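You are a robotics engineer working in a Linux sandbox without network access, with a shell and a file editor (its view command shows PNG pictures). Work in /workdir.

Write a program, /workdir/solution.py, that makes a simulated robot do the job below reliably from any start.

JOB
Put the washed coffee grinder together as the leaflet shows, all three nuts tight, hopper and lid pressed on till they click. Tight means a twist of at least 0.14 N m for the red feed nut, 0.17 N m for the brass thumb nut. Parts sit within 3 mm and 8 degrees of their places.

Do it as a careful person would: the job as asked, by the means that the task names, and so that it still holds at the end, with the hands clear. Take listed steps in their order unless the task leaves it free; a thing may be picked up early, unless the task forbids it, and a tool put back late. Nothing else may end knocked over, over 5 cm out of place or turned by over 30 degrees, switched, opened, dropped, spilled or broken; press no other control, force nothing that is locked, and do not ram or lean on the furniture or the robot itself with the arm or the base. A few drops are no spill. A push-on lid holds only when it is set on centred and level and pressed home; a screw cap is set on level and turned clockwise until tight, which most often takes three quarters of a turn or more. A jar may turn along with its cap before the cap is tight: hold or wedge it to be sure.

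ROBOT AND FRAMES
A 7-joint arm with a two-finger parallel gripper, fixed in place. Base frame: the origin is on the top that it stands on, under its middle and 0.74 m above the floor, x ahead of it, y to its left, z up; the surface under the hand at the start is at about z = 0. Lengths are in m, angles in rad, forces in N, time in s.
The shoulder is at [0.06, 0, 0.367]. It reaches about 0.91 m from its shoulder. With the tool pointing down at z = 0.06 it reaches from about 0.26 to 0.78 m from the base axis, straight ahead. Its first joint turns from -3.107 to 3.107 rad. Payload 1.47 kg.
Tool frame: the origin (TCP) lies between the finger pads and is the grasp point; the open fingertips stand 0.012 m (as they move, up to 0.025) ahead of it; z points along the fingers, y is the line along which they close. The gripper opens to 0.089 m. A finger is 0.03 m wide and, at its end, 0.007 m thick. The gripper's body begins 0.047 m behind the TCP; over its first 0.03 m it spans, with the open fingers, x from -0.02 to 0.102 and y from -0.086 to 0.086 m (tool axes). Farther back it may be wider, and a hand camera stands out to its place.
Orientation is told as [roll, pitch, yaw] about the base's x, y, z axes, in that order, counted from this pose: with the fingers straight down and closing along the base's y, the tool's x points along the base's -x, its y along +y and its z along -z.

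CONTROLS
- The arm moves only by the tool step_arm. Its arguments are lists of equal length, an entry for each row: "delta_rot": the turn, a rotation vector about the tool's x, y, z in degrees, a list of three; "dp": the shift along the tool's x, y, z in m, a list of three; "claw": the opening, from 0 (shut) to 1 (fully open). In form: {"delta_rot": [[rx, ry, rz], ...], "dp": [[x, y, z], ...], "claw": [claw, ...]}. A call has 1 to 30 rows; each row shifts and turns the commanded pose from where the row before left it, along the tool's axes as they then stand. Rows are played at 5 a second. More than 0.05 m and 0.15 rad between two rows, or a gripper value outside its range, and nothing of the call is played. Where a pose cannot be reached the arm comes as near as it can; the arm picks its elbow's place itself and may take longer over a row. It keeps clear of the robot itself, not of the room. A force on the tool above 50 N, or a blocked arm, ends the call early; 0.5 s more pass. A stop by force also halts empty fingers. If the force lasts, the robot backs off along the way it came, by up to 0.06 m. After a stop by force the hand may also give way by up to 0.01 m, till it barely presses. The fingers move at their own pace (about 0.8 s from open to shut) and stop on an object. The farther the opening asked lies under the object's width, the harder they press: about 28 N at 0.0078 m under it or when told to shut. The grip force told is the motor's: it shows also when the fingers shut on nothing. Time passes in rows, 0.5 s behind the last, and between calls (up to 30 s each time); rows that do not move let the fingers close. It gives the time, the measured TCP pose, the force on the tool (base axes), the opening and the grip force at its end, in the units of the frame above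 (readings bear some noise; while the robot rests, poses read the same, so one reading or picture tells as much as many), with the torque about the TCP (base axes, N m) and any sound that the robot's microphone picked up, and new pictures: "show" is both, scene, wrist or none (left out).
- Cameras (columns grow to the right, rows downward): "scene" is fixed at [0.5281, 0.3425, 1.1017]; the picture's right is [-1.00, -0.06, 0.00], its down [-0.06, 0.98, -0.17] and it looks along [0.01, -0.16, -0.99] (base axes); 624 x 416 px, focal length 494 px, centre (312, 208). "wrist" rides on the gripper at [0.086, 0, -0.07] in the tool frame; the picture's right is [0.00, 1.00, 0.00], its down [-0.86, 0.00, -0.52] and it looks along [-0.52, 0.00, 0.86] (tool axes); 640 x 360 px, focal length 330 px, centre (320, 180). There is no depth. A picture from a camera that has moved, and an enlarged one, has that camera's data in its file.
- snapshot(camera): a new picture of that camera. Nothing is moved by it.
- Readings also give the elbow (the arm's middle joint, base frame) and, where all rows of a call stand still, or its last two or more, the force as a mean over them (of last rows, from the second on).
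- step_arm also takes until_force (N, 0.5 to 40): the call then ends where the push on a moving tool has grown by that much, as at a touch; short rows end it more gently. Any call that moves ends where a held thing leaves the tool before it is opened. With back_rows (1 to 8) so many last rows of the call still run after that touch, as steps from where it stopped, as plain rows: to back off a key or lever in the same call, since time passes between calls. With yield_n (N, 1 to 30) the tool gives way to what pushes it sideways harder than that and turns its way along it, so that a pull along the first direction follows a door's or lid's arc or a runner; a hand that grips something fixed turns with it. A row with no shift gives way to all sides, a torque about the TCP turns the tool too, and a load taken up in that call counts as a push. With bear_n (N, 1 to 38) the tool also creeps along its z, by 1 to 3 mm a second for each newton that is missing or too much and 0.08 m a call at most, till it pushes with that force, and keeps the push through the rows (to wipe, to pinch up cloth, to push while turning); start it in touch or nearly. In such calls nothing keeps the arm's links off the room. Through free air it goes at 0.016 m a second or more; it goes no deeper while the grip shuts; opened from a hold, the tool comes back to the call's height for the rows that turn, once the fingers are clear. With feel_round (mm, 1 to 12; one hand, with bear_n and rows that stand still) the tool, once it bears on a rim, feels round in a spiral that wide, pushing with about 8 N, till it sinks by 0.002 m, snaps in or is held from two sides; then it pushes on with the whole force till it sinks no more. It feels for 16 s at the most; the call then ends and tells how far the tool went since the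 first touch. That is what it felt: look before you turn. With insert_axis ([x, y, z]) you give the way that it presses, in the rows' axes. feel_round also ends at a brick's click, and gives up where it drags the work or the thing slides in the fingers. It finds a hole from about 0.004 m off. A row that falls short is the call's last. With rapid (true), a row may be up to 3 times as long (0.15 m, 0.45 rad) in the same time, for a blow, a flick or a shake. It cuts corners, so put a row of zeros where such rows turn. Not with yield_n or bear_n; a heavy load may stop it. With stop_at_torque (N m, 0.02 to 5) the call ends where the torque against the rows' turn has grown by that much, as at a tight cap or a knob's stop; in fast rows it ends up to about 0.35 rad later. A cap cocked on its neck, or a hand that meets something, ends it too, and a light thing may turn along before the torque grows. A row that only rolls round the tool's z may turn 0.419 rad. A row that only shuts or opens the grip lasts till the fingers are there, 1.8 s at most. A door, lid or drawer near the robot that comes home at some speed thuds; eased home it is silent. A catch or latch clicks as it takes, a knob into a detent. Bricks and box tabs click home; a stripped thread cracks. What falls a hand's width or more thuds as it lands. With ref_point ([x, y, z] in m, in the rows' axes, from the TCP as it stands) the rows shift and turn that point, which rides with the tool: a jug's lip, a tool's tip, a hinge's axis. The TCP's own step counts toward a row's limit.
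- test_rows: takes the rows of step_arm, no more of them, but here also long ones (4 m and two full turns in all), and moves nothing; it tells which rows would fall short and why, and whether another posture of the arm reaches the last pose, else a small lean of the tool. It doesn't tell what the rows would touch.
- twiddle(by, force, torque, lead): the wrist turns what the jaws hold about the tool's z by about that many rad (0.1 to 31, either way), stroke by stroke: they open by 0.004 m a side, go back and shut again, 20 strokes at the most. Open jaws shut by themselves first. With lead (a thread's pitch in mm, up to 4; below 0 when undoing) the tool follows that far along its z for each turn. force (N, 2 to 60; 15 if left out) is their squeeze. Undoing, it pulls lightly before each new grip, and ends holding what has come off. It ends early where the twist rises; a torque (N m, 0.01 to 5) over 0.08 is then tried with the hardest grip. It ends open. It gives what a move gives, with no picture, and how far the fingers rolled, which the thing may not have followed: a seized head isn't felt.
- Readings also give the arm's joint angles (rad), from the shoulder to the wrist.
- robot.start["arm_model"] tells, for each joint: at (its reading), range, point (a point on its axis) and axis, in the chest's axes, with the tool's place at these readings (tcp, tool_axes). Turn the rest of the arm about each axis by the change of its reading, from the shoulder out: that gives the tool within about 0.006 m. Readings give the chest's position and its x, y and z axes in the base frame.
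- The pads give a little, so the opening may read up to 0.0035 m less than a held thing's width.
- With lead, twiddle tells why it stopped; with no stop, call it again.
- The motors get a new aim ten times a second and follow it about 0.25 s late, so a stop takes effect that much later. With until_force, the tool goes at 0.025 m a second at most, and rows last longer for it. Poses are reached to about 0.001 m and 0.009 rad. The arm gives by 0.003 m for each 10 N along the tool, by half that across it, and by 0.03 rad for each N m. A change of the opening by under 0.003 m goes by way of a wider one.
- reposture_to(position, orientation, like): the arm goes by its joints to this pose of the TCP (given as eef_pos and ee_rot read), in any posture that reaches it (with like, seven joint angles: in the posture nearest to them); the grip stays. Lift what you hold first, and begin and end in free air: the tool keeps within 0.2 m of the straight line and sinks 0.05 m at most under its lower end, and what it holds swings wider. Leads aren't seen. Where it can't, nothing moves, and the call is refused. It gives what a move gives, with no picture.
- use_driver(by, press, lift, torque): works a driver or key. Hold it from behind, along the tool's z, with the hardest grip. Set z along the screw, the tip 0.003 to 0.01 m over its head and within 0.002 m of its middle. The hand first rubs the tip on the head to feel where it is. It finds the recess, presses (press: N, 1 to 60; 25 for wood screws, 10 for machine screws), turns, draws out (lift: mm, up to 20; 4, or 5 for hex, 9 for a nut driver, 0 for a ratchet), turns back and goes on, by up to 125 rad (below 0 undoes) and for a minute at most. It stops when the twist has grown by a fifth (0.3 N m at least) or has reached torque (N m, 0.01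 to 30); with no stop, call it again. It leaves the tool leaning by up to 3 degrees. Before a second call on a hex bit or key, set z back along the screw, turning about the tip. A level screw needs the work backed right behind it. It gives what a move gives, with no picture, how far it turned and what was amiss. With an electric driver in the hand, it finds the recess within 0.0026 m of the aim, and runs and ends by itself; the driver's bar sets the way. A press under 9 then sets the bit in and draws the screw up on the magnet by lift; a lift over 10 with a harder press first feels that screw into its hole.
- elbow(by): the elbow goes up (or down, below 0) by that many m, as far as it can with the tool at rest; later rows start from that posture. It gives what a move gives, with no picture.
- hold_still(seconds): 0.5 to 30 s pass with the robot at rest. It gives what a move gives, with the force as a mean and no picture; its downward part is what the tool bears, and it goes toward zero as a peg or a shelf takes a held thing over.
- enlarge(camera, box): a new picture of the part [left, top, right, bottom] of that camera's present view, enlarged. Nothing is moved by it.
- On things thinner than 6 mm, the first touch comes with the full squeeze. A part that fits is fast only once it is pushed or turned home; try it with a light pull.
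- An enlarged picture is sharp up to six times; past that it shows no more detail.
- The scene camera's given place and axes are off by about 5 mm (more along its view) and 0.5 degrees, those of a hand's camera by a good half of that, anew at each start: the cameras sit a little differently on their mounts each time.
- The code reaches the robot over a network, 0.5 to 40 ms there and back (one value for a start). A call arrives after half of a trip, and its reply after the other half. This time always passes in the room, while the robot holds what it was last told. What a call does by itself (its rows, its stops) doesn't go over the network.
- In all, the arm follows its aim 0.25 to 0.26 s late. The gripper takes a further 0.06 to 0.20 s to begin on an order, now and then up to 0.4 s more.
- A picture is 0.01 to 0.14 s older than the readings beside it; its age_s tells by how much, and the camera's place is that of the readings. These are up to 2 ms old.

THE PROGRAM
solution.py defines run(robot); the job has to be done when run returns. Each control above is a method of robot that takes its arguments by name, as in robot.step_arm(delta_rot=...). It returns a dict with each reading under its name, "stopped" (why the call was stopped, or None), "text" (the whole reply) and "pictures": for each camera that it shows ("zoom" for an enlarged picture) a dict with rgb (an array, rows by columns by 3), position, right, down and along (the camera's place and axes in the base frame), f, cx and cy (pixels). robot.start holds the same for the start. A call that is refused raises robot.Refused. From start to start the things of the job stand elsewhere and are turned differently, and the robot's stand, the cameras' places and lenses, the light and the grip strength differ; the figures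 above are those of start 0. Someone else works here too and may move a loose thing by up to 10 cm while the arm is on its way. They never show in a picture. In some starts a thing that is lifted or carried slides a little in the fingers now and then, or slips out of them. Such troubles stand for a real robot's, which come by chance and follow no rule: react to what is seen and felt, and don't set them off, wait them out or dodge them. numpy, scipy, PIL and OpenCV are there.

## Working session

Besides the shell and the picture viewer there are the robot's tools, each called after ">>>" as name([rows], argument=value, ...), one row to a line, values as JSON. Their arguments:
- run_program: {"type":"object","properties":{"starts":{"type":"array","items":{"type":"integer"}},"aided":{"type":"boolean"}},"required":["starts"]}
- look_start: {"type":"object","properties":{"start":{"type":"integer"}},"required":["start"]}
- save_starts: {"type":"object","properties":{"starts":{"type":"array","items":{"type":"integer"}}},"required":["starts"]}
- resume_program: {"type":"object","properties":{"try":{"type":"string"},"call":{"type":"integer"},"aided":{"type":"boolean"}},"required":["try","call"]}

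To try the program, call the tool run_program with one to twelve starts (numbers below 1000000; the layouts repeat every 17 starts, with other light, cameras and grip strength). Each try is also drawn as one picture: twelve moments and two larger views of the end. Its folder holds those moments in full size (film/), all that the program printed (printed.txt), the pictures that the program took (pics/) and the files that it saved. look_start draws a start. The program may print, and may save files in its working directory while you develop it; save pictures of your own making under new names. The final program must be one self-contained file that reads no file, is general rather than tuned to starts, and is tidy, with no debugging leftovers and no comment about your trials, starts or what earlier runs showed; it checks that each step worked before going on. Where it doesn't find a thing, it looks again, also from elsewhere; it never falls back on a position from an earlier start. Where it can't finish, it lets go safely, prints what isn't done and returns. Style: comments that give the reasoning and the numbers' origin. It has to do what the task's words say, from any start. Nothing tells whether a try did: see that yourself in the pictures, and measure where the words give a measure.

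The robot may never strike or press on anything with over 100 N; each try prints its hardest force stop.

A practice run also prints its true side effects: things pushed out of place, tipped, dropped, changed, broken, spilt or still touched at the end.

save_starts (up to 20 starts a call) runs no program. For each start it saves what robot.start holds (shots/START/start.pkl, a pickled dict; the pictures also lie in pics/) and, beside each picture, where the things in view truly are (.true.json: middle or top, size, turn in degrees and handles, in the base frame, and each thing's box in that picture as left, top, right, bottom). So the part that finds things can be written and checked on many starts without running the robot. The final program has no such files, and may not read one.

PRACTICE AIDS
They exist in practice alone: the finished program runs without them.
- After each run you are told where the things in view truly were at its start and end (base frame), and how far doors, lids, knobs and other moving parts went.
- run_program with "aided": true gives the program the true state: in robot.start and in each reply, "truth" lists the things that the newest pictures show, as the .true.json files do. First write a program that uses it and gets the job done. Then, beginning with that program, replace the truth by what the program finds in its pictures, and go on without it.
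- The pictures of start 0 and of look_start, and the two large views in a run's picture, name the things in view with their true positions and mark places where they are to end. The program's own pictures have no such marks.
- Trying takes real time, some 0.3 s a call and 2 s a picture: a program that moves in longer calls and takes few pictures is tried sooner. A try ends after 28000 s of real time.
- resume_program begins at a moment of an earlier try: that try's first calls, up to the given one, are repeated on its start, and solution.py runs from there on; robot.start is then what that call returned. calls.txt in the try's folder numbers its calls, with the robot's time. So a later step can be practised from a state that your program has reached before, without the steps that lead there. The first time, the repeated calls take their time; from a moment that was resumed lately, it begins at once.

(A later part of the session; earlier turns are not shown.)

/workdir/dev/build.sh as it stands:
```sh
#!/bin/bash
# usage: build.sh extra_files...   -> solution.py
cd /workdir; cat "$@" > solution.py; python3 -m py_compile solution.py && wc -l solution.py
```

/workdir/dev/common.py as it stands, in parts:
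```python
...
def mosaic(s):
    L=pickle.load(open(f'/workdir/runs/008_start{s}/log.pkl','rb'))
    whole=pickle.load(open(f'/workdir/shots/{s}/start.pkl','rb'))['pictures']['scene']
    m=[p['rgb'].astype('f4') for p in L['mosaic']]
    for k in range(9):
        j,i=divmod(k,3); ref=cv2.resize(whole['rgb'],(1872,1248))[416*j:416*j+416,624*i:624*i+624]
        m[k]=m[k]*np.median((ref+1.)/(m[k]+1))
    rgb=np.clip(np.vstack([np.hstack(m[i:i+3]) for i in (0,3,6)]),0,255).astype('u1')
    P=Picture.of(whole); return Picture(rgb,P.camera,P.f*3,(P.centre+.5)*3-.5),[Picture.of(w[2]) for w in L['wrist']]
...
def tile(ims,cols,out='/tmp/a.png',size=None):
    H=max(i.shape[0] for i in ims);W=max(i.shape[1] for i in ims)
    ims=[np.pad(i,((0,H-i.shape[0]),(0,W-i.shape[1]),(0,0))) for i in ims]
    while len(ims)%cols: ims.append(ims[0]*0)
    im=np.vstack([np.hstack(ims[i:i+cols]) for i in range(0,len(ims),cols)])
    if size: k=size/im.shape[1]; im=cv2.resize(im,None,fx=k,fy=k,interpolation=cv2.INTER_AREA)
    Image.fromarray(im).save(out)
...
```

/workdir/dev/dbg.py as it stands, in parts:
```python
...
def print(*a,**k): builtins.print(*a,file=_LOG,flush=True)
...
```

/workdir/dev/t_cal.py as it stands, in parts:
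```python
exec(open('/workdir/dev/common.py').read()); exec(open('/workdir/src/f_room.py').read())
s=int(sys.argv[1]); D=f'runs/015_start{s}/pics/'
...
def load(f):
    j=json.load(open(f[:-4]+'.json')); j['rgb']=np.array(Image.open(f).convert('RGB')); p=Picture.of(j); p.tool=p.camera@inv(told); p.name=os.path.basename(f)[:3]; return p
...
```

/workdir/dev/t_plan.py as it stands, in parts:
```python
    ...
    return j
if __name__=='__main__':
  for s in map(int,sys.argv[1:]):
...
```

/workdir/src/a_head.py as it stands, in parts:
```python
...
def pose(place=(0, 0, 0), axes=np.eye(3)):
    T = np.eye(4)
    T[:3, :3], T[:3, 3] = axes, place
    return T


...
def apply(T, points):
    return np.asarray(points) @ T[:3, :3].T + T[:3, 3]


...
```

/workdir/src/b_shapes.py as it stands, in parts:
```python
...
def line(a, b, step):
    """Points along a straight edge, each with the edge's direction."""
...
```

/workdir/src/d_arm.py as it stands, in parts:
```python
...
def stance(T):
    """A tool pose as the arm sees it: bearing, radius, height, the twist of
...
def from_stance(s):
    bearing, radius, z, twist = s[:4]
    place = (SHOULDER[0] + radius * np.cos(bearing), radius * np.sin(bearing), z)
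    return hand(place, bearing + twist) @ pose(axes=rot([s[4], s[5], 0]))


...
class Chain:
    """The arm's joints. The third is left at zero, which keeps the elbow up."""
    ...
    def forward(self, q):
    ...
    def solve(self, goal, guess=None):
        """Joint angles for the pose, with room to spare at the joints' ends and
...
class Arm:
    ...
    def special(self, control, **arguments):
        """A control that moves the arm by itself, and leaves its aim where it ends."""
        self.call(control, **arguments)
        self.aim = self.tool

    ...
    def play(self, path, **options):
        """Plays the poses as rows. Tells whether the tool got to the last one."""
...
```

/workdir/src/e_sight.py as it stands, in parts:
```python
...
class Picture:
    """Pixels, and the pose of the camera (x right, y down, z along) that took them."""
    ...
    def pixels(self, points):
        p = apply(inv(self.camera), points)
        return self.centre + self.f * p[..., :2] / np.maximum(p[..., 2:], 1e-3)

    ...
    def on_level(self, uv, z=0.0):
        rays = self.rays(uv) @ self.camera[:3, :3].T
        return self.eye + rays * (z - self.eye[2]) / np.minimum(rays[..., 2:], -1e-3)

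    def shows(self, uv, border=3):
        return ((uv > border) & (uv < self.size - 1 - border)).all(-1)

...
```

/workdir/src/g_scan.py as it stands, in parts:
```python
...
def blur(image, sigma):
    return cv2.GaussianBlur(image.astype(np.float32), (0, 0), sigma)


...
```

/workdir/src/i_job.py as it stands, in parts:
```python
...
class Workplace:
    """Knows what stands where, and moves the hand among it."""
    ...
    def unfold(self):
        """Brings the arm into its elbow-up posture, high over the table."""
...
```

View /tmp/a.png

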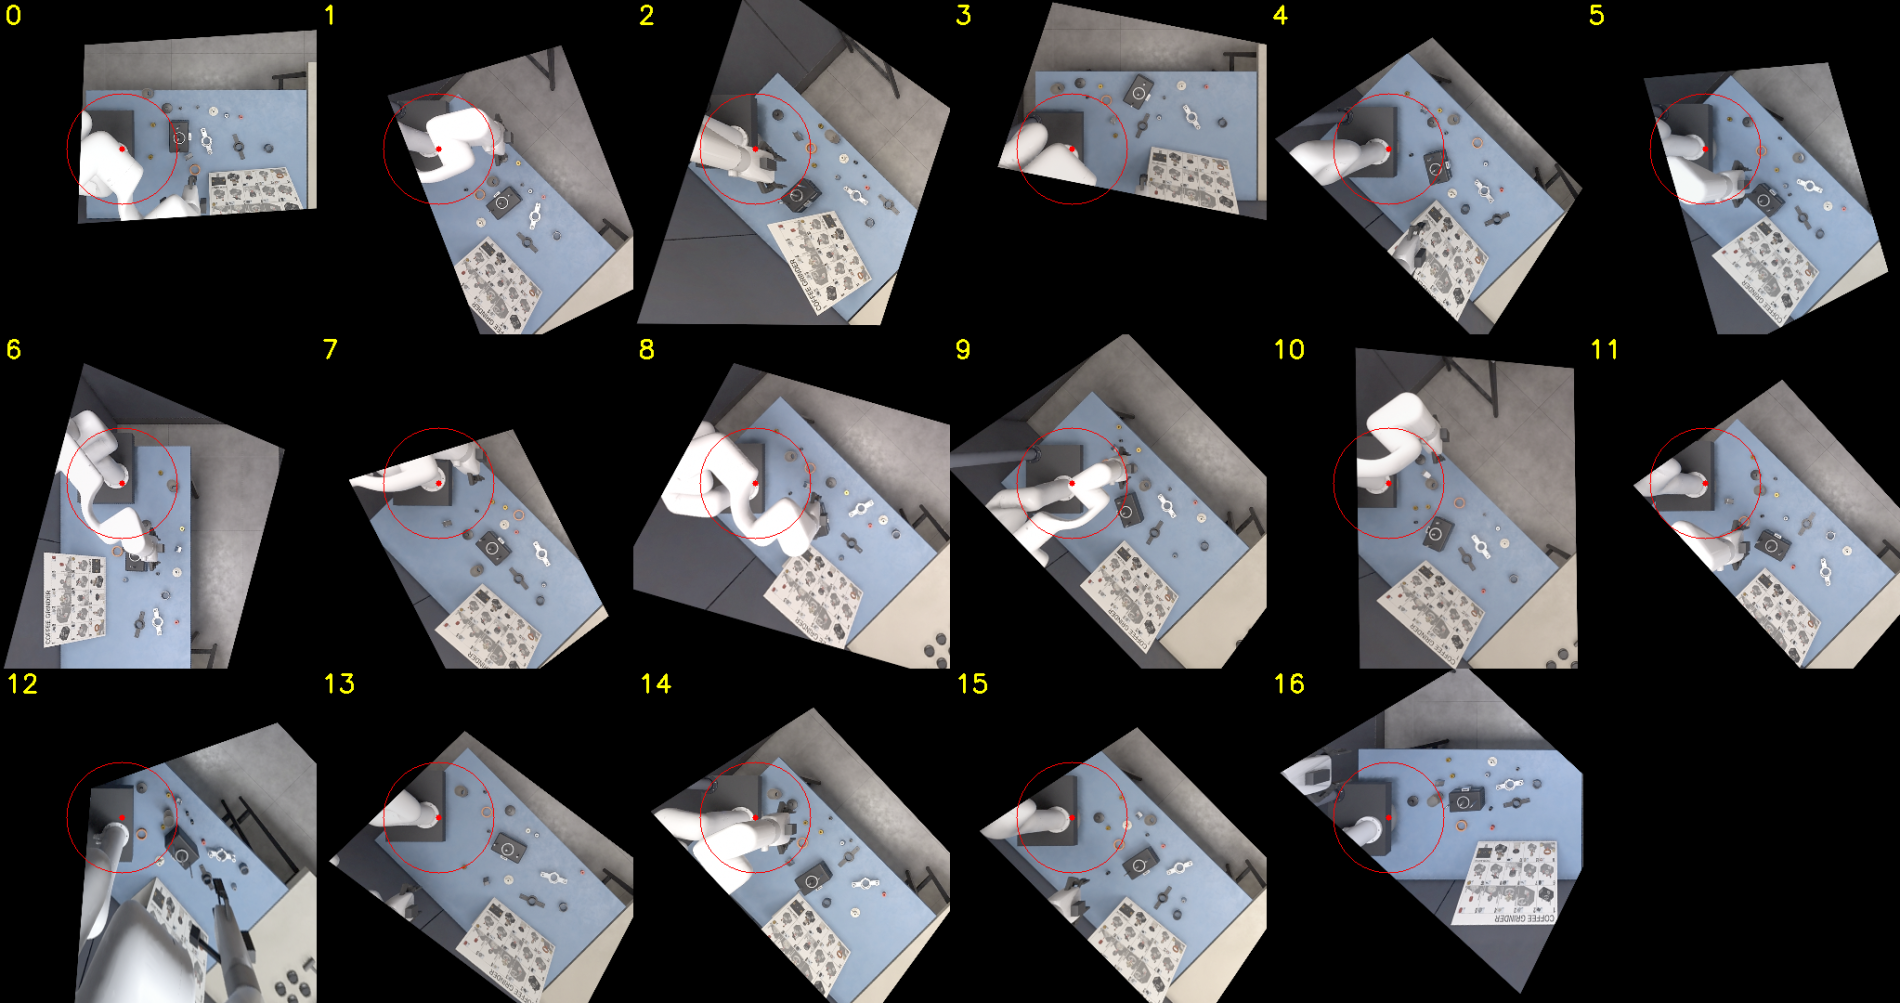

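```bash
cd /workdir; python3 - <<'E'
exec(open('dev/common.py').read())
st=pickle.load(open('shots/8/start.pkl','rb')); C=Chain(st)
T,p,a=C.forward(np.zeros(7)); print(p,a,T,C.range,sep='\n')
q=np.array([0.201, -0.492, -1.499, 2.85, -0.49, 0.436, -1.292]); T,p,a=C.forward(q)
back=np.array([-0.669,-0.743,0]); print(p, p@back, a, T[:3,3])
P=Picture.of(st['pictures']['scene'])
for s in range(17):
    st=pickle.load(open(f'shots/{s}/start.pkl','rb')); print(s,np.array(st['joint angles']),st['elbow'],st['eef_pos'])
print('edge',P.on_level(np.array([[395.,68],[497,124],[137,168],[505,372],[549,256]]))@np.c_[back,[0.743,-0.669,0]])
E
cat runs/021_start8/pics/092_scene.json | head -c 600
```

```text
[[ 0.06   0.     0.367]
 [ 0.06   0.     0.367]
 [ 0.06   0.     0.66 ]
 [ 0.112  0.     0.66 ]
 [ 0.035  0.     1.002]
 [ 0.035  0.     1.002]
 [-0.041  0.     1.099]]
[[ 0.  0.  1.]
 [-0.  1.  0.]
 [ 0.  0.  1.]
 [-0.  1. -0.]
 [ 0.  0.  1.]
 [-0.  1. -0.]
 [ 0.  0.  1.]]
[[-1.     0.     0.    -0.041]
 [-0.    -1.     0.     0.   ]
 [ 0.     0.     1.     1.249]
 [ 0.     0.     0.     1.   ]]
[[-3.054  3.054]
 [-2.025  2.059]
 [-3.054  3.054]
 [-0.052  3.159]
 [-3.054  3.054]
 [-1.658  3.107]
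 [-3.054  3.054]]
[[ 0.06   0.     0.367]
 [ 0.06   0.     0.367]
 [-0.076 -0.027  0.625]
 [-0.062 -0.078  0.627]
 [ 0.125 -0.216  0.363]
 [ 0.125 -0.216  0.363]
 [ 0.201 -0.258  0.277]] [-0.04  -0.04   0.071  0.099  0.077  0.077  0.057] [[ 0.     0.     1.   ]
 [-0.2    0.98   0.   ]
 [-0.463 -0.094  0.881]
 [ 0.847  0.246  0.471]
 [ 0.518 -0.187 -0.834]
 [ 0.692  0.665  0.281]
 [ 0.258  0.136 -0.957]] [ 0.24  -0.238  0.133]
0 [-1.71  -0.932  1.206  2.227  0.859  1.433  2.274] [0.14, 0.2169, 0.5547] [0.4579, -0.0686, 0.3131]
1 [ 1.438 -0.705 -1.199  2.028 -0.653  1.445 -2.705] [0.0863, -0.18, 0.6023] [0.4888, -0.0433, 0.3739]
2 [-0.527 -0.028  0.024  2.053  0.     1.119  2.639] [0.0972, -0.0233, 0.6623] [0.4652, -0.2224, 0.3343]
3 [ 1.478  1.054 -1.927  2.234  0.956  1.506  2.311] [0.1325, 0.2418, 0.5267] [0.4621, -0.0276, 0.3034]
4 [-0.801 -0.183  0.117  2.171  0.023  1.152  2.447] [0.062, 0.0049, 0.6638] [0.3871, -0.2622, 0.3497]
5 [-0.981 -0.185  0.571  2.232  0.113  1.068  2.669] [0.0766, 0.0215, 0.6625] [0.4497, -0.156, 0.3189]
6 [-0.998  0.03   0.005  2.039  0.     1.073  2.149] [0.0946, -0.0531, 0.6574] [0.3192, -0.3983, 0.316]
7 [ 0.909 -0.709 -0.733  2.384 -0.463  1.349 -2.724] [-0.0127, -0.148, 0.6139] [0.3915, -0.007, 0.3602]
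8 [ 1.45   1.037 -1.96   2.204  0.923  1.534  2.292] [0.1377, 0.2328, 0.5343] [0.4614, -0.0394, 0.3203]
9 [ 1.641 -0.562 -1.161  2.265 -0.557  1.182 -2.365] [0.1138, -0.1354, 0.627] [0.4446, 0.1291, 0.3105]
10 [ 1.534 -0.702 -1.108  2.334 -0.654  1.244 -2.358] [0.1014, -0.1738, 0.6065] [0.4318, 0.0907, 0.308]
11 [-0.88  -0.192  0.291  2.128  0.059  1.199  2.527] [0.0685, 0.0172, 0.6645] [0.4161, -0.2258, 0.3653]
12 [ 1.525  1.056 -1.99   2.175  0.92   1.583  2.374] [0.1195, 0.2422, 0.5282] [0.4631, -0.0031, 0.3342]
13 [-1.445 -0.393  0.087  2.506  0.038  1.028  1.756] [0.0614, 0.0651, 0.6563] [0.135, -0.3377, 0.3001]
14 [ 1.347 -0.895 -0.949  2.244 -0.689  1.536 -2.482] [0.0558, -0.2142, 0.5735] [0.418, 0.0049, 0.3751]
15 [-0.803 -0.278  0.096  2.152  0.028  1.265  2.423] [0.0429, 0.0249, 0.6617] [0.3648, -0.2538, 0.3876]
16 [ 0.976 -0.161  0.108  2.046  0.017  1.255 -2.065] [0.0608, 0.0084, 0.667] [0.2585, 0.3825, 0.3852]
edge [[ 0.264  0.445]
 [ 0.214  0.076]
 [-0.409  1.014]
 [-0.473 -0.175]
 [-0.123 -0.191]]
{"position": [0.6504, 0.2387, 1.1607], "right": [-0.9613, 0.2755, 0.0], "down": [0.2632, 0.9183, -0.2957], "along": [-0.0815, -0.2843, -0.9553], "f": 411.2, "cx": 312.0, "cy": 208.0, "age_s": 0.037}
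```

```bash
cd /workdir; cat > dev/x_null.py <<'E'
def run(robot):
    import pickle
    j=Workplace(robot); a=j.arm; j.unfold(); L=[]
    b0=stance(a.aim)[0]; rng=np.random.default_rng(1)
    def rec(tag,path=()):
        L.append((tag,list(path),a.joints.copy(),a.tool.copy(),a.reply['time_s'])); s=stance(a.tool)
        print(tag,'%.1f'%a.reply['time_s'],np.round(s,2),np.round(a.joints,2),np.round(a.reply['elbow'],3),a.stopped)
    rec('start')
    for k in range(14):
        g=from_stance([rng.uniform(-0.55,0.6),rng.uniform(0.27,0.55),rng.uniform(.22,.3),rng.uniform(-1.6,1.6),0,0])
        p=arc(a.aim,g); a.play(p); rec('move',p)
        if k in(3,8): p=[a.aim]*20; a.play(p); rec('still',p)
        if k in(5,10): a.special('elbow',by=0.1); rec('elbow'); robot.snapshot(camera='scene')
        if k==12:
            ang=Rotation.from_matrix(g[:3,:3]@ZERO_TURN).as_euler('xyz'); a.special('reposture_to',position=g[:3,3].tolist(),orientation=ang.tolist(),like=a.chain.solve(g).tolist()); rec('repost')
    pickle.dump(L,open('null.pkl','wb'))
E
dev/build.sh src/*.py dev/x_null.py
```

```text
1949 solution.py
```

>>> run_program(starts=[8,4])

```text
start 8: the program ran to its end; ended at 63 s after 23 calls; force stops 0; side effects: none; picture: runs/022_start8/film.png
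truly, at the start (base frame, m): grinder base middle [0.399, -0.184, 0.068], turned 103.0 degrees; grounds sweeper middle [0.744, -0.197, 0.01], turned -47.0 degrees; cone burr middle [0.519, -0.4, 0.009], turned 155.0 degrees; spacer sleeve middle [0.304, 0.184, 0.01], turned -50.0 degrees; spacer sleeve middle [0.245, -0.053, 0.01], turned -43.0 degrees; burr carrier middle [0.625, -0.132, 0.017], turned -150.0 degrees; ring burr middle [0.812, -0.271, 0.011], turned 178.0 degrees; throat plate middle [0.574, -0.321, 0.011], turned -42.0 degrees; orange scale ring middle [0.352, 0.082, 0.007], turned 29.0 degrees; grounds chute middle [0.335, -0.006, 0.016], turned -105.0 degrees; red feed nut middle [0.673, -0.224, 0.01], turned -165.0 degrees; brass thumb nut middle [0.17, 0.281, 0.008], turned -37.0 degrees; brass thumb nut middle [0.548, -0.048, 0.008], turned 177.0 degrees; bean hopper middle [0.262, 0.148, 0.034], turned 38.0 degrees; grinder lid middle [0.463, 0.004, 0.013], turned 178.0 degrees
truly, at the end (base frame, m): grinder base middle [0.399, -0.184, 0.068], turned 103.0 degrees; grounds sweeper middle [0.744, -0.197, 0.01], turned -47.0 degrees; cone burr middle [0.519, -0.4, 0.009], turned 155.0 degrees; spacer sleeve middle [0.304, 0.184, 0.01], turned -50.0 degrees; spacer sleeve middle [0.245, -0.053, 0.01], turned -43.0 degrees; burr carrier middle [0.625, -0.132, 0.017], turned -150.0 degrees; ring burr middle [0.812, -0.271, 0.011], turned 178.0 degrees; throat plate middle [0.574, -0.321, 0.011], turned -42.0 degrees; orange scale ring middle [0.352, 0.082, 0.007], turned 29.0 degrees; grounds chute middle [0.335, -0.006, 0.016], turned -105.0 degrees; red feed nut middle [0.673, -0.224, 0.01], turned -165.0 degrees; brass thumb nut middle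 [0.17, 0.281, 0.008], turned -37.0 degrees; brass thumb nut middle [0.548, -0.048, 0.008], turned 177.0 degrees; bean hopper middle [0.262, 0.148, 0.034], turned 38.0 degrees; grinder lid middle [0.463, 0.004, 0.013], turned 178.0 degrees; leaflet middle [0.417, -0.515, 0.133], turned 138.0 degrees
start 5.6 [-0.1   0.31  0.37  0.    0.    0.  ] [-0.1  -0.58 -0.    2.44  0.    1.28  0.  ] [-0.057  0.009  0.641] 
move 8.5 [ 0.03  0.54  0.23  1.44 -0.    0.  ] [ 0.05  0.33 -0.02  1.91  0.01  0.91 -1.45] [0.205 0.006 0.628] 
move 11.8 [-0.19  0.39  0.29 -0.29  0.    0.  ] [-0.03 -0.23 -0.16  2.4  -0.04  0.96  0.32] [ 0.045 -0.008  0.664] 
move 13.6 [0.08 0.28 0.28 0.12 0.   0.  ] [ 0.17 -0.64 -0.08  2.74 -0.05  1.04 -0.08] [-0.07  -0.027  0.635] 
move 15.4 [-0.17  0.49  0.24 -0.15  0.   -0.  ] [ 0.02  0.17 -0.2   2.09  0.04  0.89  0.12] [ 0.157 -0.01   0.648] 
still 19.9 [-0.17  0.49  0.24 -0.15  0.   -0.  ] [ 0.02  0.17 -0.2   2.09  0.04  0.89  0.12] [ 0.162 -0.009  0.647] 
move 21.7 [-0.4   0.38  0.24 -0.76  0.   -0.  ] [-0.09 -0.17 -0.3   2.5  -0.06  0.8   0.81] [ 0.062 -0.015  0.662] 
move 26.6 [ 0.32  0.35  0.26  1.53 -0.   -0.  ] [ 0.56 -0.33 -0.24  2.57 -0.1   0.89 -1.45] [ 0.025 -0.033  0.661] 
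elbow 27.4 [ 0.32  0.35  0.26  1.54 -0.   -0.  ] [ 0.56 -0.33 -0.24  2.57 -0.1   0.89 -1.46] [ 0.025 -0.033  0.661] 
move 31.0 [ 0.55  0.47  0.26 -0.72 -0.   -0.01] [0.55 0.09 0.   2.13 0.   0.93 0.71] [0.126 0.041 0.654] 
move 33.9 [-0.37  0.54  0.26 -1.23 -0.   -0.01] [ 0.07  0.35 -0.49  1.84  0.2   1.    1.09] [ 0.204 -0.016  0.625] 
move 39.1 [ 0.17  0.49  0.27  1.33 -0.    0.  ] [ 0.14  0.13  0.02  2.07  0.    0.94 -1.33] [0.147 0.013 0.65 ] 
still 43.6 [0.16 0.49 0.27 1.33 0.   0.  ] [ 0.14  0.13  0.02  2.07  0.    0.94 -1.33] [0.147 0.013 0.65 ] 
move 49.1 [-0.51  0.42  0.25 -1.4  -0.   -0.  ] [-0.18 -0.08 -0.33  2.35 -0.03  0.87  1.42] [ 0.082 -0.021  0.663] 
move 51.7 [ 0.19  0.51  0.26 -0.77  0.   -0.01] [ 0.15  0.2   0.03  1.98 -0.    0.96  0.77] [0.168 0.016 0.645] 
elbow 52.6 [ 0.18  0.51  0.26 -0.77  0.   -0.01] [0.15 0.19 0.03 1.99 0.   0.96 0.77] [0.167 0.016 0.644] 
move 55.7 [ 0.42  0.41  0.26  0.81 -0.   -0.01] [ 0.23 -0.1   0.18  2.35  0.01  0.89 -0.82] [0.08  0.012 0.663] 
move 58.2 [-0.38  0.5   0.27  0.92  0.    0.  ] [-0.18  0.16 -0.21  2.01  0.04  0.98 -0.95] [ 0.156 -0.025  0.647] 
repost 59.2 [-0.38  0.5   0.27  0.92  0.    0.  ] [-0.28  0.15 -0.1   2.01  0.02  0.98 -0.93] [ 0.152 -0.033  0.648] 
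move 63.0 [-0.33  0.49  0.24 -1.34 -0.    0.  ] [-0.16  0.2  -0.18  2.08  0.04  0.87  1.31] [ 0.166 -0.021  0.647]

start 4: the program ran to its end; ended at 65 s after 23 calls; force stops 0; side effects: none; picture: runs/022_start4/film.png
truly, at the start (base frame, m): grinder base middle [0.339, -0.092, 0.068], turned 104.0 degrees; grounds sweeper middle [0.396, -0.247, 0.01], turned 108.0 degrees; cone burr middle [0.577, -0.086, 0.009], turned 33.0 degrees; spacer sleeve middle [0.365, 0.077, 0.01], turned 135.0 degrees; spacer sleeve middle [0.179, -0.041, 0.01], turned -81.0 degrees; burr carrier middle [0.57, -0.228, 0.017], turned 129.0 degrees; ring burr middle [0.469, -0.329, 0.011], turned 149.0 degrees; throat plate middle [0.638, -0.385, 0.011], turned 24.0 degrees; orange scale ring middle [0.532, 0.025, 0.007], turned 41.0 degrees; grounds chute middle [0.249, 0.198, 0.016], turned -27.0 degrees; red feed nut middle [0.662, -0.224, 0.01], turned 175.0 degrees; brass thumb nut middle [0.157, 0.286, 0.008], turned -55.0 degrees; brass thumb nut middle [0.332, 0.197, 0.008], turned -137.0 degrees; bean hopper middle [0.417, 0.152, 0.034], turned -173.0 degrees; grinder lid middle [0.292, 0.134, 0.013], turned 80.0 degrees; leaflet middle [0.383, -0.501, 0.133], turned 132.0 degrees
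truly, at the end (base frame, m): grinder base middle [0.339, -0.092, 0.068], turned 104.0 degrees; grounds sweeper middle [0.396, -0.247, 0.01], turned 108.0 degrees; cone burr middle [0.577, -0.086, 0.009], turned 33.0 degrees; spacer sleeve middle [0.365, 0.077, 0.01], turned 135.0 degrees; spacer sleeve middle [0.179, -0.041, 0.01], turned -81.0 degrees; burr carrier middle [0.57, -0.228, 0.017], turned 129.0 degrees; throat plate middle [0.638, -0.385, 0.011], turned 24.0 degrees; orange scale ring middle [0.532, 0.025, 0.007], turned 41.0 degrees; grounds chute middle [0.249, 0.198, 0.016], turned -27.0 degrees; red feed nut middle [0.662, -0.224, 0.01], turned 175.0 degrees; brass thumb nut middle [0.157, 0.286, 0.008], turned -55.0 degrees; brass thumb nut middle [0.332, 0.197, 0.008], turned -137.0 degrees; bean hopper middle [0.417, 0.152, 0.034], turned -173.0 degrees; grinder lid middle [0.292, 0.134, 0.013], turned 80.0 degrees; leaflet middle [0.383, -0.501, 0.133], turned 132.0 degrees
start 4.2 [-0.68  0.31  0.37 -0.   -0.    0.  ] [-0.65 -0.58 -0.02  2.44 -0.01  1.28  0.01] [-0.036  0.07   0.641] 
move 8.8 [0.04 0.53 0.23 1.44 0.   0.01] [-0.16  0.32  0.22  1.92 -0.08  0.91 -1.39] [ 0.2   -0.013  0.629] 
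move 12.9 [-0.19  0.39  0.29 -0.29  0.   -0.  ] [-0.25 -0.22  0.05  2.4   0.02  0.97  0.27] [0.047 0.007 0.667] 
move 14.4 [0.09 0.28 0.28 0.12 0.   0.  ] [-0.03 -0.65  0.12  2.74  0.08  1.04 -0.19] [-0.074  0.011  0.632] 
move 16.9 [-0.17  0.49  0.24 -0.15  0.   -0.  ] [-0.21  0.16  0.05  2.09 -0.01  0.89  0.16] [ 0.159 -0.019  0.65 ] 
still 22.2 [-0.17  0.49  0.24 -0.15  0.   -0.  ] [-0.21  0.17  0.05  2.09 -0.01  0.88  0.16] [ 0.156 -0.021  0.647] 
move 24.0 [-0.39  0.38  0.24 -0.76 -0.   -0.  ] [-0.32 -0.16 -0.07  2.49 -0.01  0.8   0.78] [ 0.064 -0.006  0.666] 
move 28.9 [ 0.32  0.35  0.26  1.53 -0.    0.  ] [ 0.32 -0.32 -0.    2.57  0.    0.89 -1.53] [ 0.023 -0.013  0.661] 
elbow 29.7 [ 0.32  0.35  0.26  1.53 -0.    0.  ] [ 0.32 -0.32 -0.    2.57  0.    0.89 -1.53] [ 0.023 -0.013  0.661] 
move 33.3 [ 0.56  0.47  0.26 -0.71  0.   -0.  ] [ 0.31  0.08  0.25  2.13 -0.02  0.93  0.73] [0.129 0.036 0.656] 
move 36.2 [-0.36  0.54  0.26 -1.22  0.   -0.  ] [-0.15  0.31 -0.24  1.85  0.09  0.99  1.16] [ 0.192 -0.033  0.632] 
move 41.4 [ 0.17  0.49  0.27  1.34  0.   -0.  ] [-0.07  0.13  0.24  2.07 -0.04  0.96 -1.31] [0.148 0.008 0.651] 
still 45.9 [0.17 0.49 0.27 1.34 0.   0.  ] [-0.07  0.13  0.24  2.07 -0.04  0.96 -1.31] [0.148 0.008 0.651] 
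move 51.4 [-0.5   0.42  0.25 -1.4   0.   -0.01] [-0.36 -0.08 -0.14  2.35 -0.01  0.87  1.41] [ 0.084 -0.017  0.661] 
move 54.0 [ 0.19  0.51  0.27 -0.77 -0.    0.  ] [-0.    0.2   0.2   1.98 -0.05  0.97  0.8 ] [0.169 0.01  0.646] 
elbow 54.8 [ 0.19  0.51  0.27 -0.77 -0.   -0.  ] [-0.    0.2   0.2   1.98 -0.05  0.97  0.8 ] [0.169 0.01  0.646] 
move 58.0 [ 0.42  0.41  0.26  0.81 -0.    0.  ] [ 0.08 -0.12  0.34  2.37  0.05  0.88 -0.85] [0.074 0.019 0.664] 
move 60.5 [-0.38  0.5   0.27  0.92  0.    0.01] [-0.32  0.16 -0.07  2.01  0.02  0.97 -0.94] [ 0.152 -0.035  0.649] 
repost 61.3 [-0.38  0.5   0.28  0.92  0.    0.  ] [-0.32  0.15 -0.07  2.02  0.02  0.97 -0.94] [ 0.149 -0.03   0.648] 
move 65.0 [-0.33  0.5   0.23 -1.34 -0.   -0.  ] [-0.11  0.2  -0.23  2.08  0.06  0.87  1.3 ] [ 0.168 -0.024  0.644]
```

```bash
cd /workdir; ls shots | tr '\n' ' '; cat > dev/t_links.py <<'E'
exec(open('/workdir/dev/common.py').read())
def frames(C,q):
    def run(q):
        T=np.eye(4); out=[]
        for p,a,an in zip(C.points,C.axes,q-C.at):
            R=rot(a*an); T=T@pose(p-R@p,R); out.append(T)
        return out
    return [A@inv(B) for A,B in zip(run(q),run(np.zeros(7)))]
data=[]
for s in range(17):
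    st=pickle.load(open(f'/workdir/shots/{s}/start.pkl','rb')); C=Chain(st); P=Picture.of(st['pictures']['scene'])
    data.append((P,frames(C,np.array(st['joint angles']))))
if __name__=='__main__':
  g=np.stack(np.meshgrid(np.arange(-.14,.22,.005),np.arange(-.18,.18,.005),np.arange(.25,1.2,.005),indexing='ij'),-1)
  rows=[]
  for link,(z0,z1) in {1:(.3,.66),2:(.5,.75),3:(.58,.92),4:(.78,1.07),5:(.93,1.12)}.items():
    bad=np.zeros(g.shape[:3]); n=np.zeros(g.shape[:3])
    for P,F in data:
        rgb=blur(P.rgb,.7); ref=np.percentile(rgb.reshape(-1,3),98.5,axis=0); r=rgb/ref
        white=(r.mean(2)>.5)&(np.abs(r[...,0]-r[...,2])<.12*r.mean(2)+.02)
        uv=P.pixels(apply(F[link],g)); ok=P.shows(uv,1); u=np.clip(uv.astype(int),0,P.size-1)
        bad+=ok&~white[u[...,1],u[...,0]]; n+=ok
    keep=(bad<=1)&(n>=5)&(g[...,2]>z0)&(g[...,2]<z1)
    im=np.hstack([keep.sum(1).T[::-1],np.full((190,2),30),keep.sum(0).T[::-1],np.full((190,2),30)]); im=np.dstack([np.clip(im*8,0,255)]*3).astype('u1')
    im=cv2.resize(im,None,fx=3,fy=3,interpolation=cv2.INTER_NEAREST)
    for x in(-.1,0,.1,.2): cv2.line(im,(int((x+.14)*600),0),(int((x+.14)*600),570),(255,0,0) if x==0 else (0,120,0))
    for y in(-.1,0,.1): cv2.line(im,(222+int((y+.18)*600),0),(222+int((y+.18)*600),570),(255,0,0) if y==0 else (0,120,0))
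    for z in np.arange(.3,1.2,.1): cv2.line(im,(0,int((1.2-z)*600)),(444,int((1.2-z)*600)),(0,120,0)); cv2.putText(im,'%.1f'%z,(0,int((1.2-z)*600)),0,.4,(255,255,0))
    rows.append(im)
  tile(rows,5,size=1900)
E
OMP_NUM_THREADS=1 python3 dev/t_links.py
```

```text
0 1 10 11 12 13 14 15 16 2 3 4 5 6 7 8 9 
```

View /tmp/a.png

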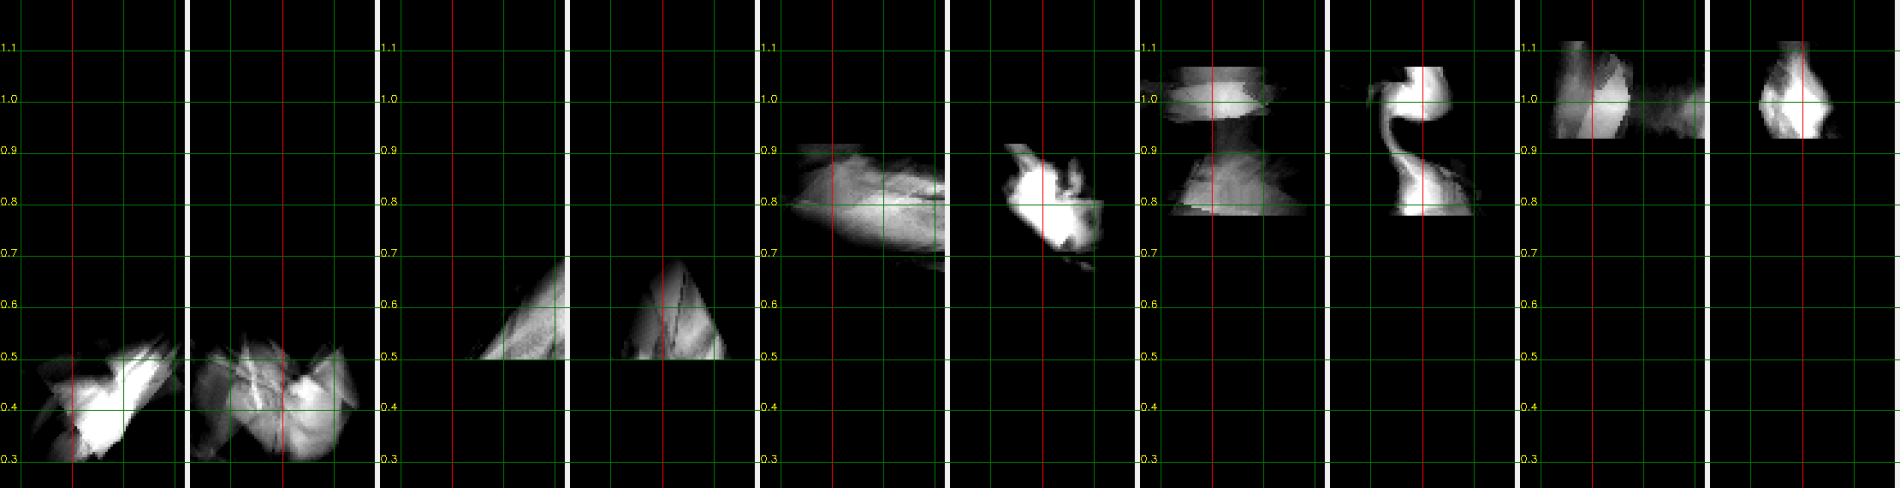

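```bash
cd /workdir; cat > dev/t_links2.py <<'E'
exec(open('/workdir/dev/t_links.py').read().replace("__name__=='__main__'","False"))
B={1:[(60,0,367,48),(60,70,367,48),(60,65,470,48),(60,0,550,48)],2:[(112,0,660,48),(112,-35,660,48),(60,0,600,46)],
3:[(112,65,660,48),(35,65,680,46),(35,55,740,46),(35,0,810,44)],4:[(35,0,850,42),(35,-55,910,35),(35,-62,1002,36)],5:[(35,0,1002,52),(-41,0,990,45),(-41,0,1060,42)]}
import json
def pic(f):
    d=json.load(open(f+'.json')); d['rgb']=np.array(Image.open(f+'.png').convert('RGB')); return Picture.of(d)
C=Chain(pickle.load(open('/workdir/shots/8/start.pkl','rb')))
data=[(pic('/workdir/runs/021_start8/pics/092_scene'),frames(C,np.array([0.201,-0.492,-1.499,2.85,-0.49,0.436,-1.292])))]+[data[k] for k in(1,6,8,9,10,14)]
L=[l for l in pickle.load(open('/workdir/runs/022_start8/null.pkl','rb')) if l[0]=='elbow']
for f,l in zip(sorted(glob.glob('/workdir/runs/022_start8/pics/*scene.png'))[1:],L): data.append((pic(f[:-4]),frames(C,l[2])))
ims=[]; back=np.array([-0.669,-0.743,0])
for n,(P,F) in enumerate(data):
    im=P.rgb.copy()
    for link,bs in B.items():
        for b in bs:
            p=apply(F[link],np.array(b[:3])*MM); uv=P.pixels(p); d=apply(inv(P.camera),p)[2]
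            if n==0: print(link,b,p,p@back+b[3]*MM)
            if d>.1: cv2.circle(im,tuple(uv.astype(int)),int(P.f*b[3]*MM/d),[(255,0,0),(0,200,0),(0,0,255),(255,0,255),(255,160,0)][link-1],1,cv2.LINE_AA)
    ims.append(im)
tile(ims,3)
E
OMP_NUM_THREADS=1 python3 dev/t_links2.py
```

```text
1 (60, 0, 367, 48) [0.06  0.    0.367] 0.007811866626233281
1 (60, 70, 367, 48) [0.046 0.069 0.367] -0.033798947683428185
1 (60, 65, 470, 48) [-0.001  0.054  0.458] 0.008297382159832813
1 (60, 0, 550, 48) [-0.025 -0.017  0.528] 0.07732366831816574
2 (112, 0, 660, 48) [-0.062 -0.078  0.627] 0.14737425172600976
2 (112, -35, 660, 48) [-0.092 -0.086  0.61 ] 0.17360068698846587
2 (60, 0, 600, 46) [-0.048 -0.022  0.572] 0.09439776750669017
3 (112, 65, 660, 48) [-0.007 -0.063  0.658] 0.09920304749100459
3 (35, 65, 680, 46) [ 0.012 -0.14   0.663] 0.141385869253633
3 (35, 55, 740, 46) [ 0.035 -0.153  0.608] 0.13640976931687734
3 (35, 0, 810, 44) [ 0.025 -0.18   0.524] 0.16109698367459513
4 (35, 0, 850, 42) [ 0.045 -0.187  0.491] 0.15084212535421612
4 (35, -55, 910, 35) [ 0.039 -0.235  0.425] 0.1840044393432023
4 (35, -62, 1002, 36) [ 0.081 -0.257  0.346] 0.1725743744609035
5 (35, 0, 1002, 52) [ 0.124 -0.216  0.364] 0.12926068828139986
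5 (-41, 0, 990, 45) [ 0.173 -0.273  0.381] 0.13271645117721018
5 (-41, 0, 1060, 42) [ 0.191 -0.264  0.314] 0.11056766469894891
```

View /tmp/a.png

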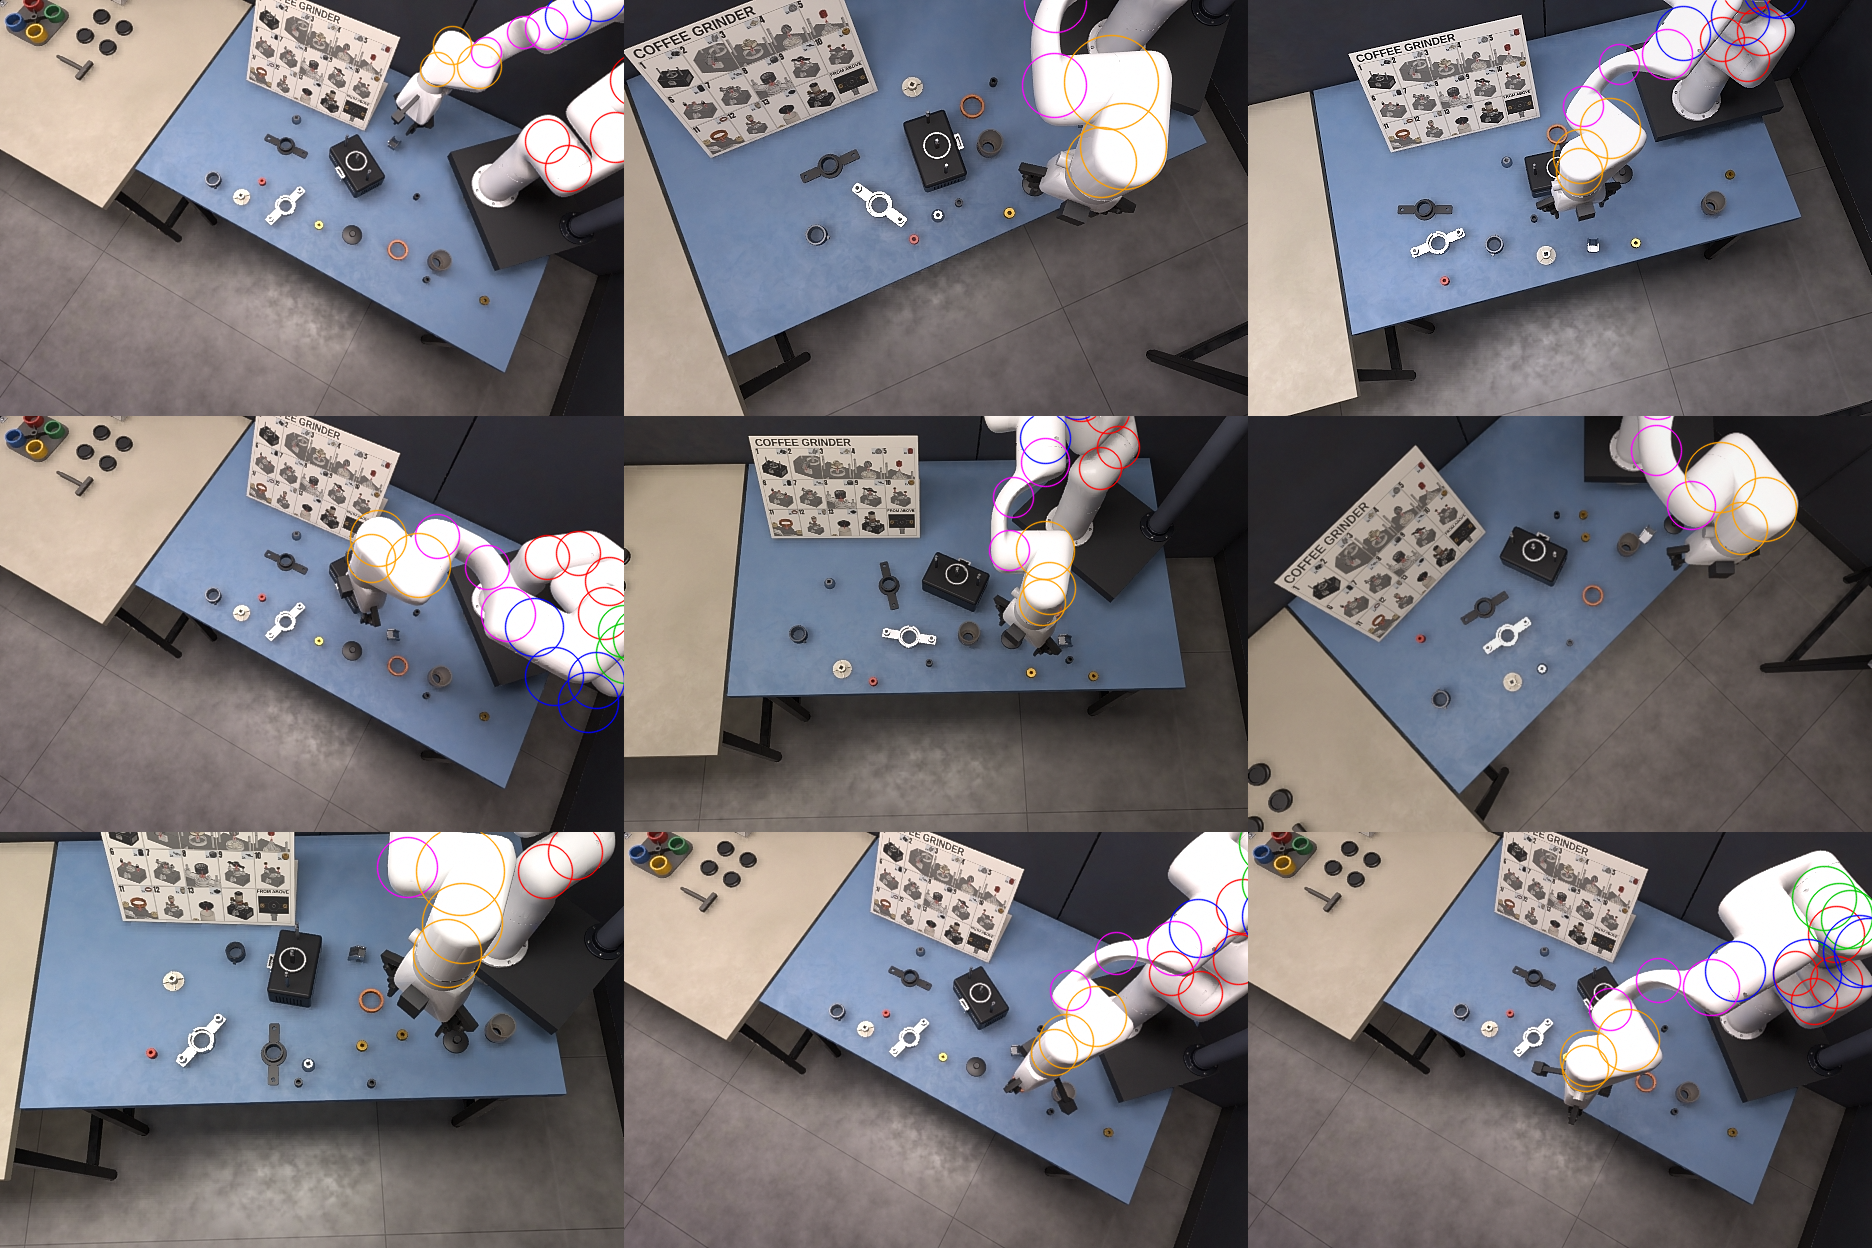

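```bash
cd /workdir; python3 - <<'E'
s=open('dev/t_links2.py').read()
s=s.replace("2:[(112,0,660,48),(112,-35,660,48),(60,0,600,46)]","2:[(112,25,660,48),(60,0,600,46)]").replace("3:[(112,65,660,48),(35,65,680,46),(35,55,740,46),(35,0,810,44)]","3:[(112,-70,660,52),(50,-65,690,48),(35,-40,750,48),(35,0,810,44)]").replace("5:[(35,0,1002,52)","5:[(35,15,1002,54)").replace("for k in(1,6,8,9,10,14)","for k in(8,9,6)")
open('dev/t_links2.py','w').write(s)
E
OMP_NUM_THREADS=1 python3 dev/t_links2.py | grep "^[23]"
```

```text
2 (112, 25, 660, 48) [-0.041 -0.071  0.639] 0.1286410836813982
2 (60, 0, 600, 46) [-0.048 -0.022  0.572] 0.09439776750669017
3 (112, -70, 660, 52) [-0.121 -0.096  0.594] 0.2044301939140259
3 (50, -65, 690, 48) [-0.094 -0.159  0.589] 0.22936772462467125
3 (35, -40, 750, 48) [-0.04  -0.178  0.555] 0.20756461932358095
3 (35, 0, 810, 44) [ 0.025 -0.18   0.524] 0.16109698367459513
```

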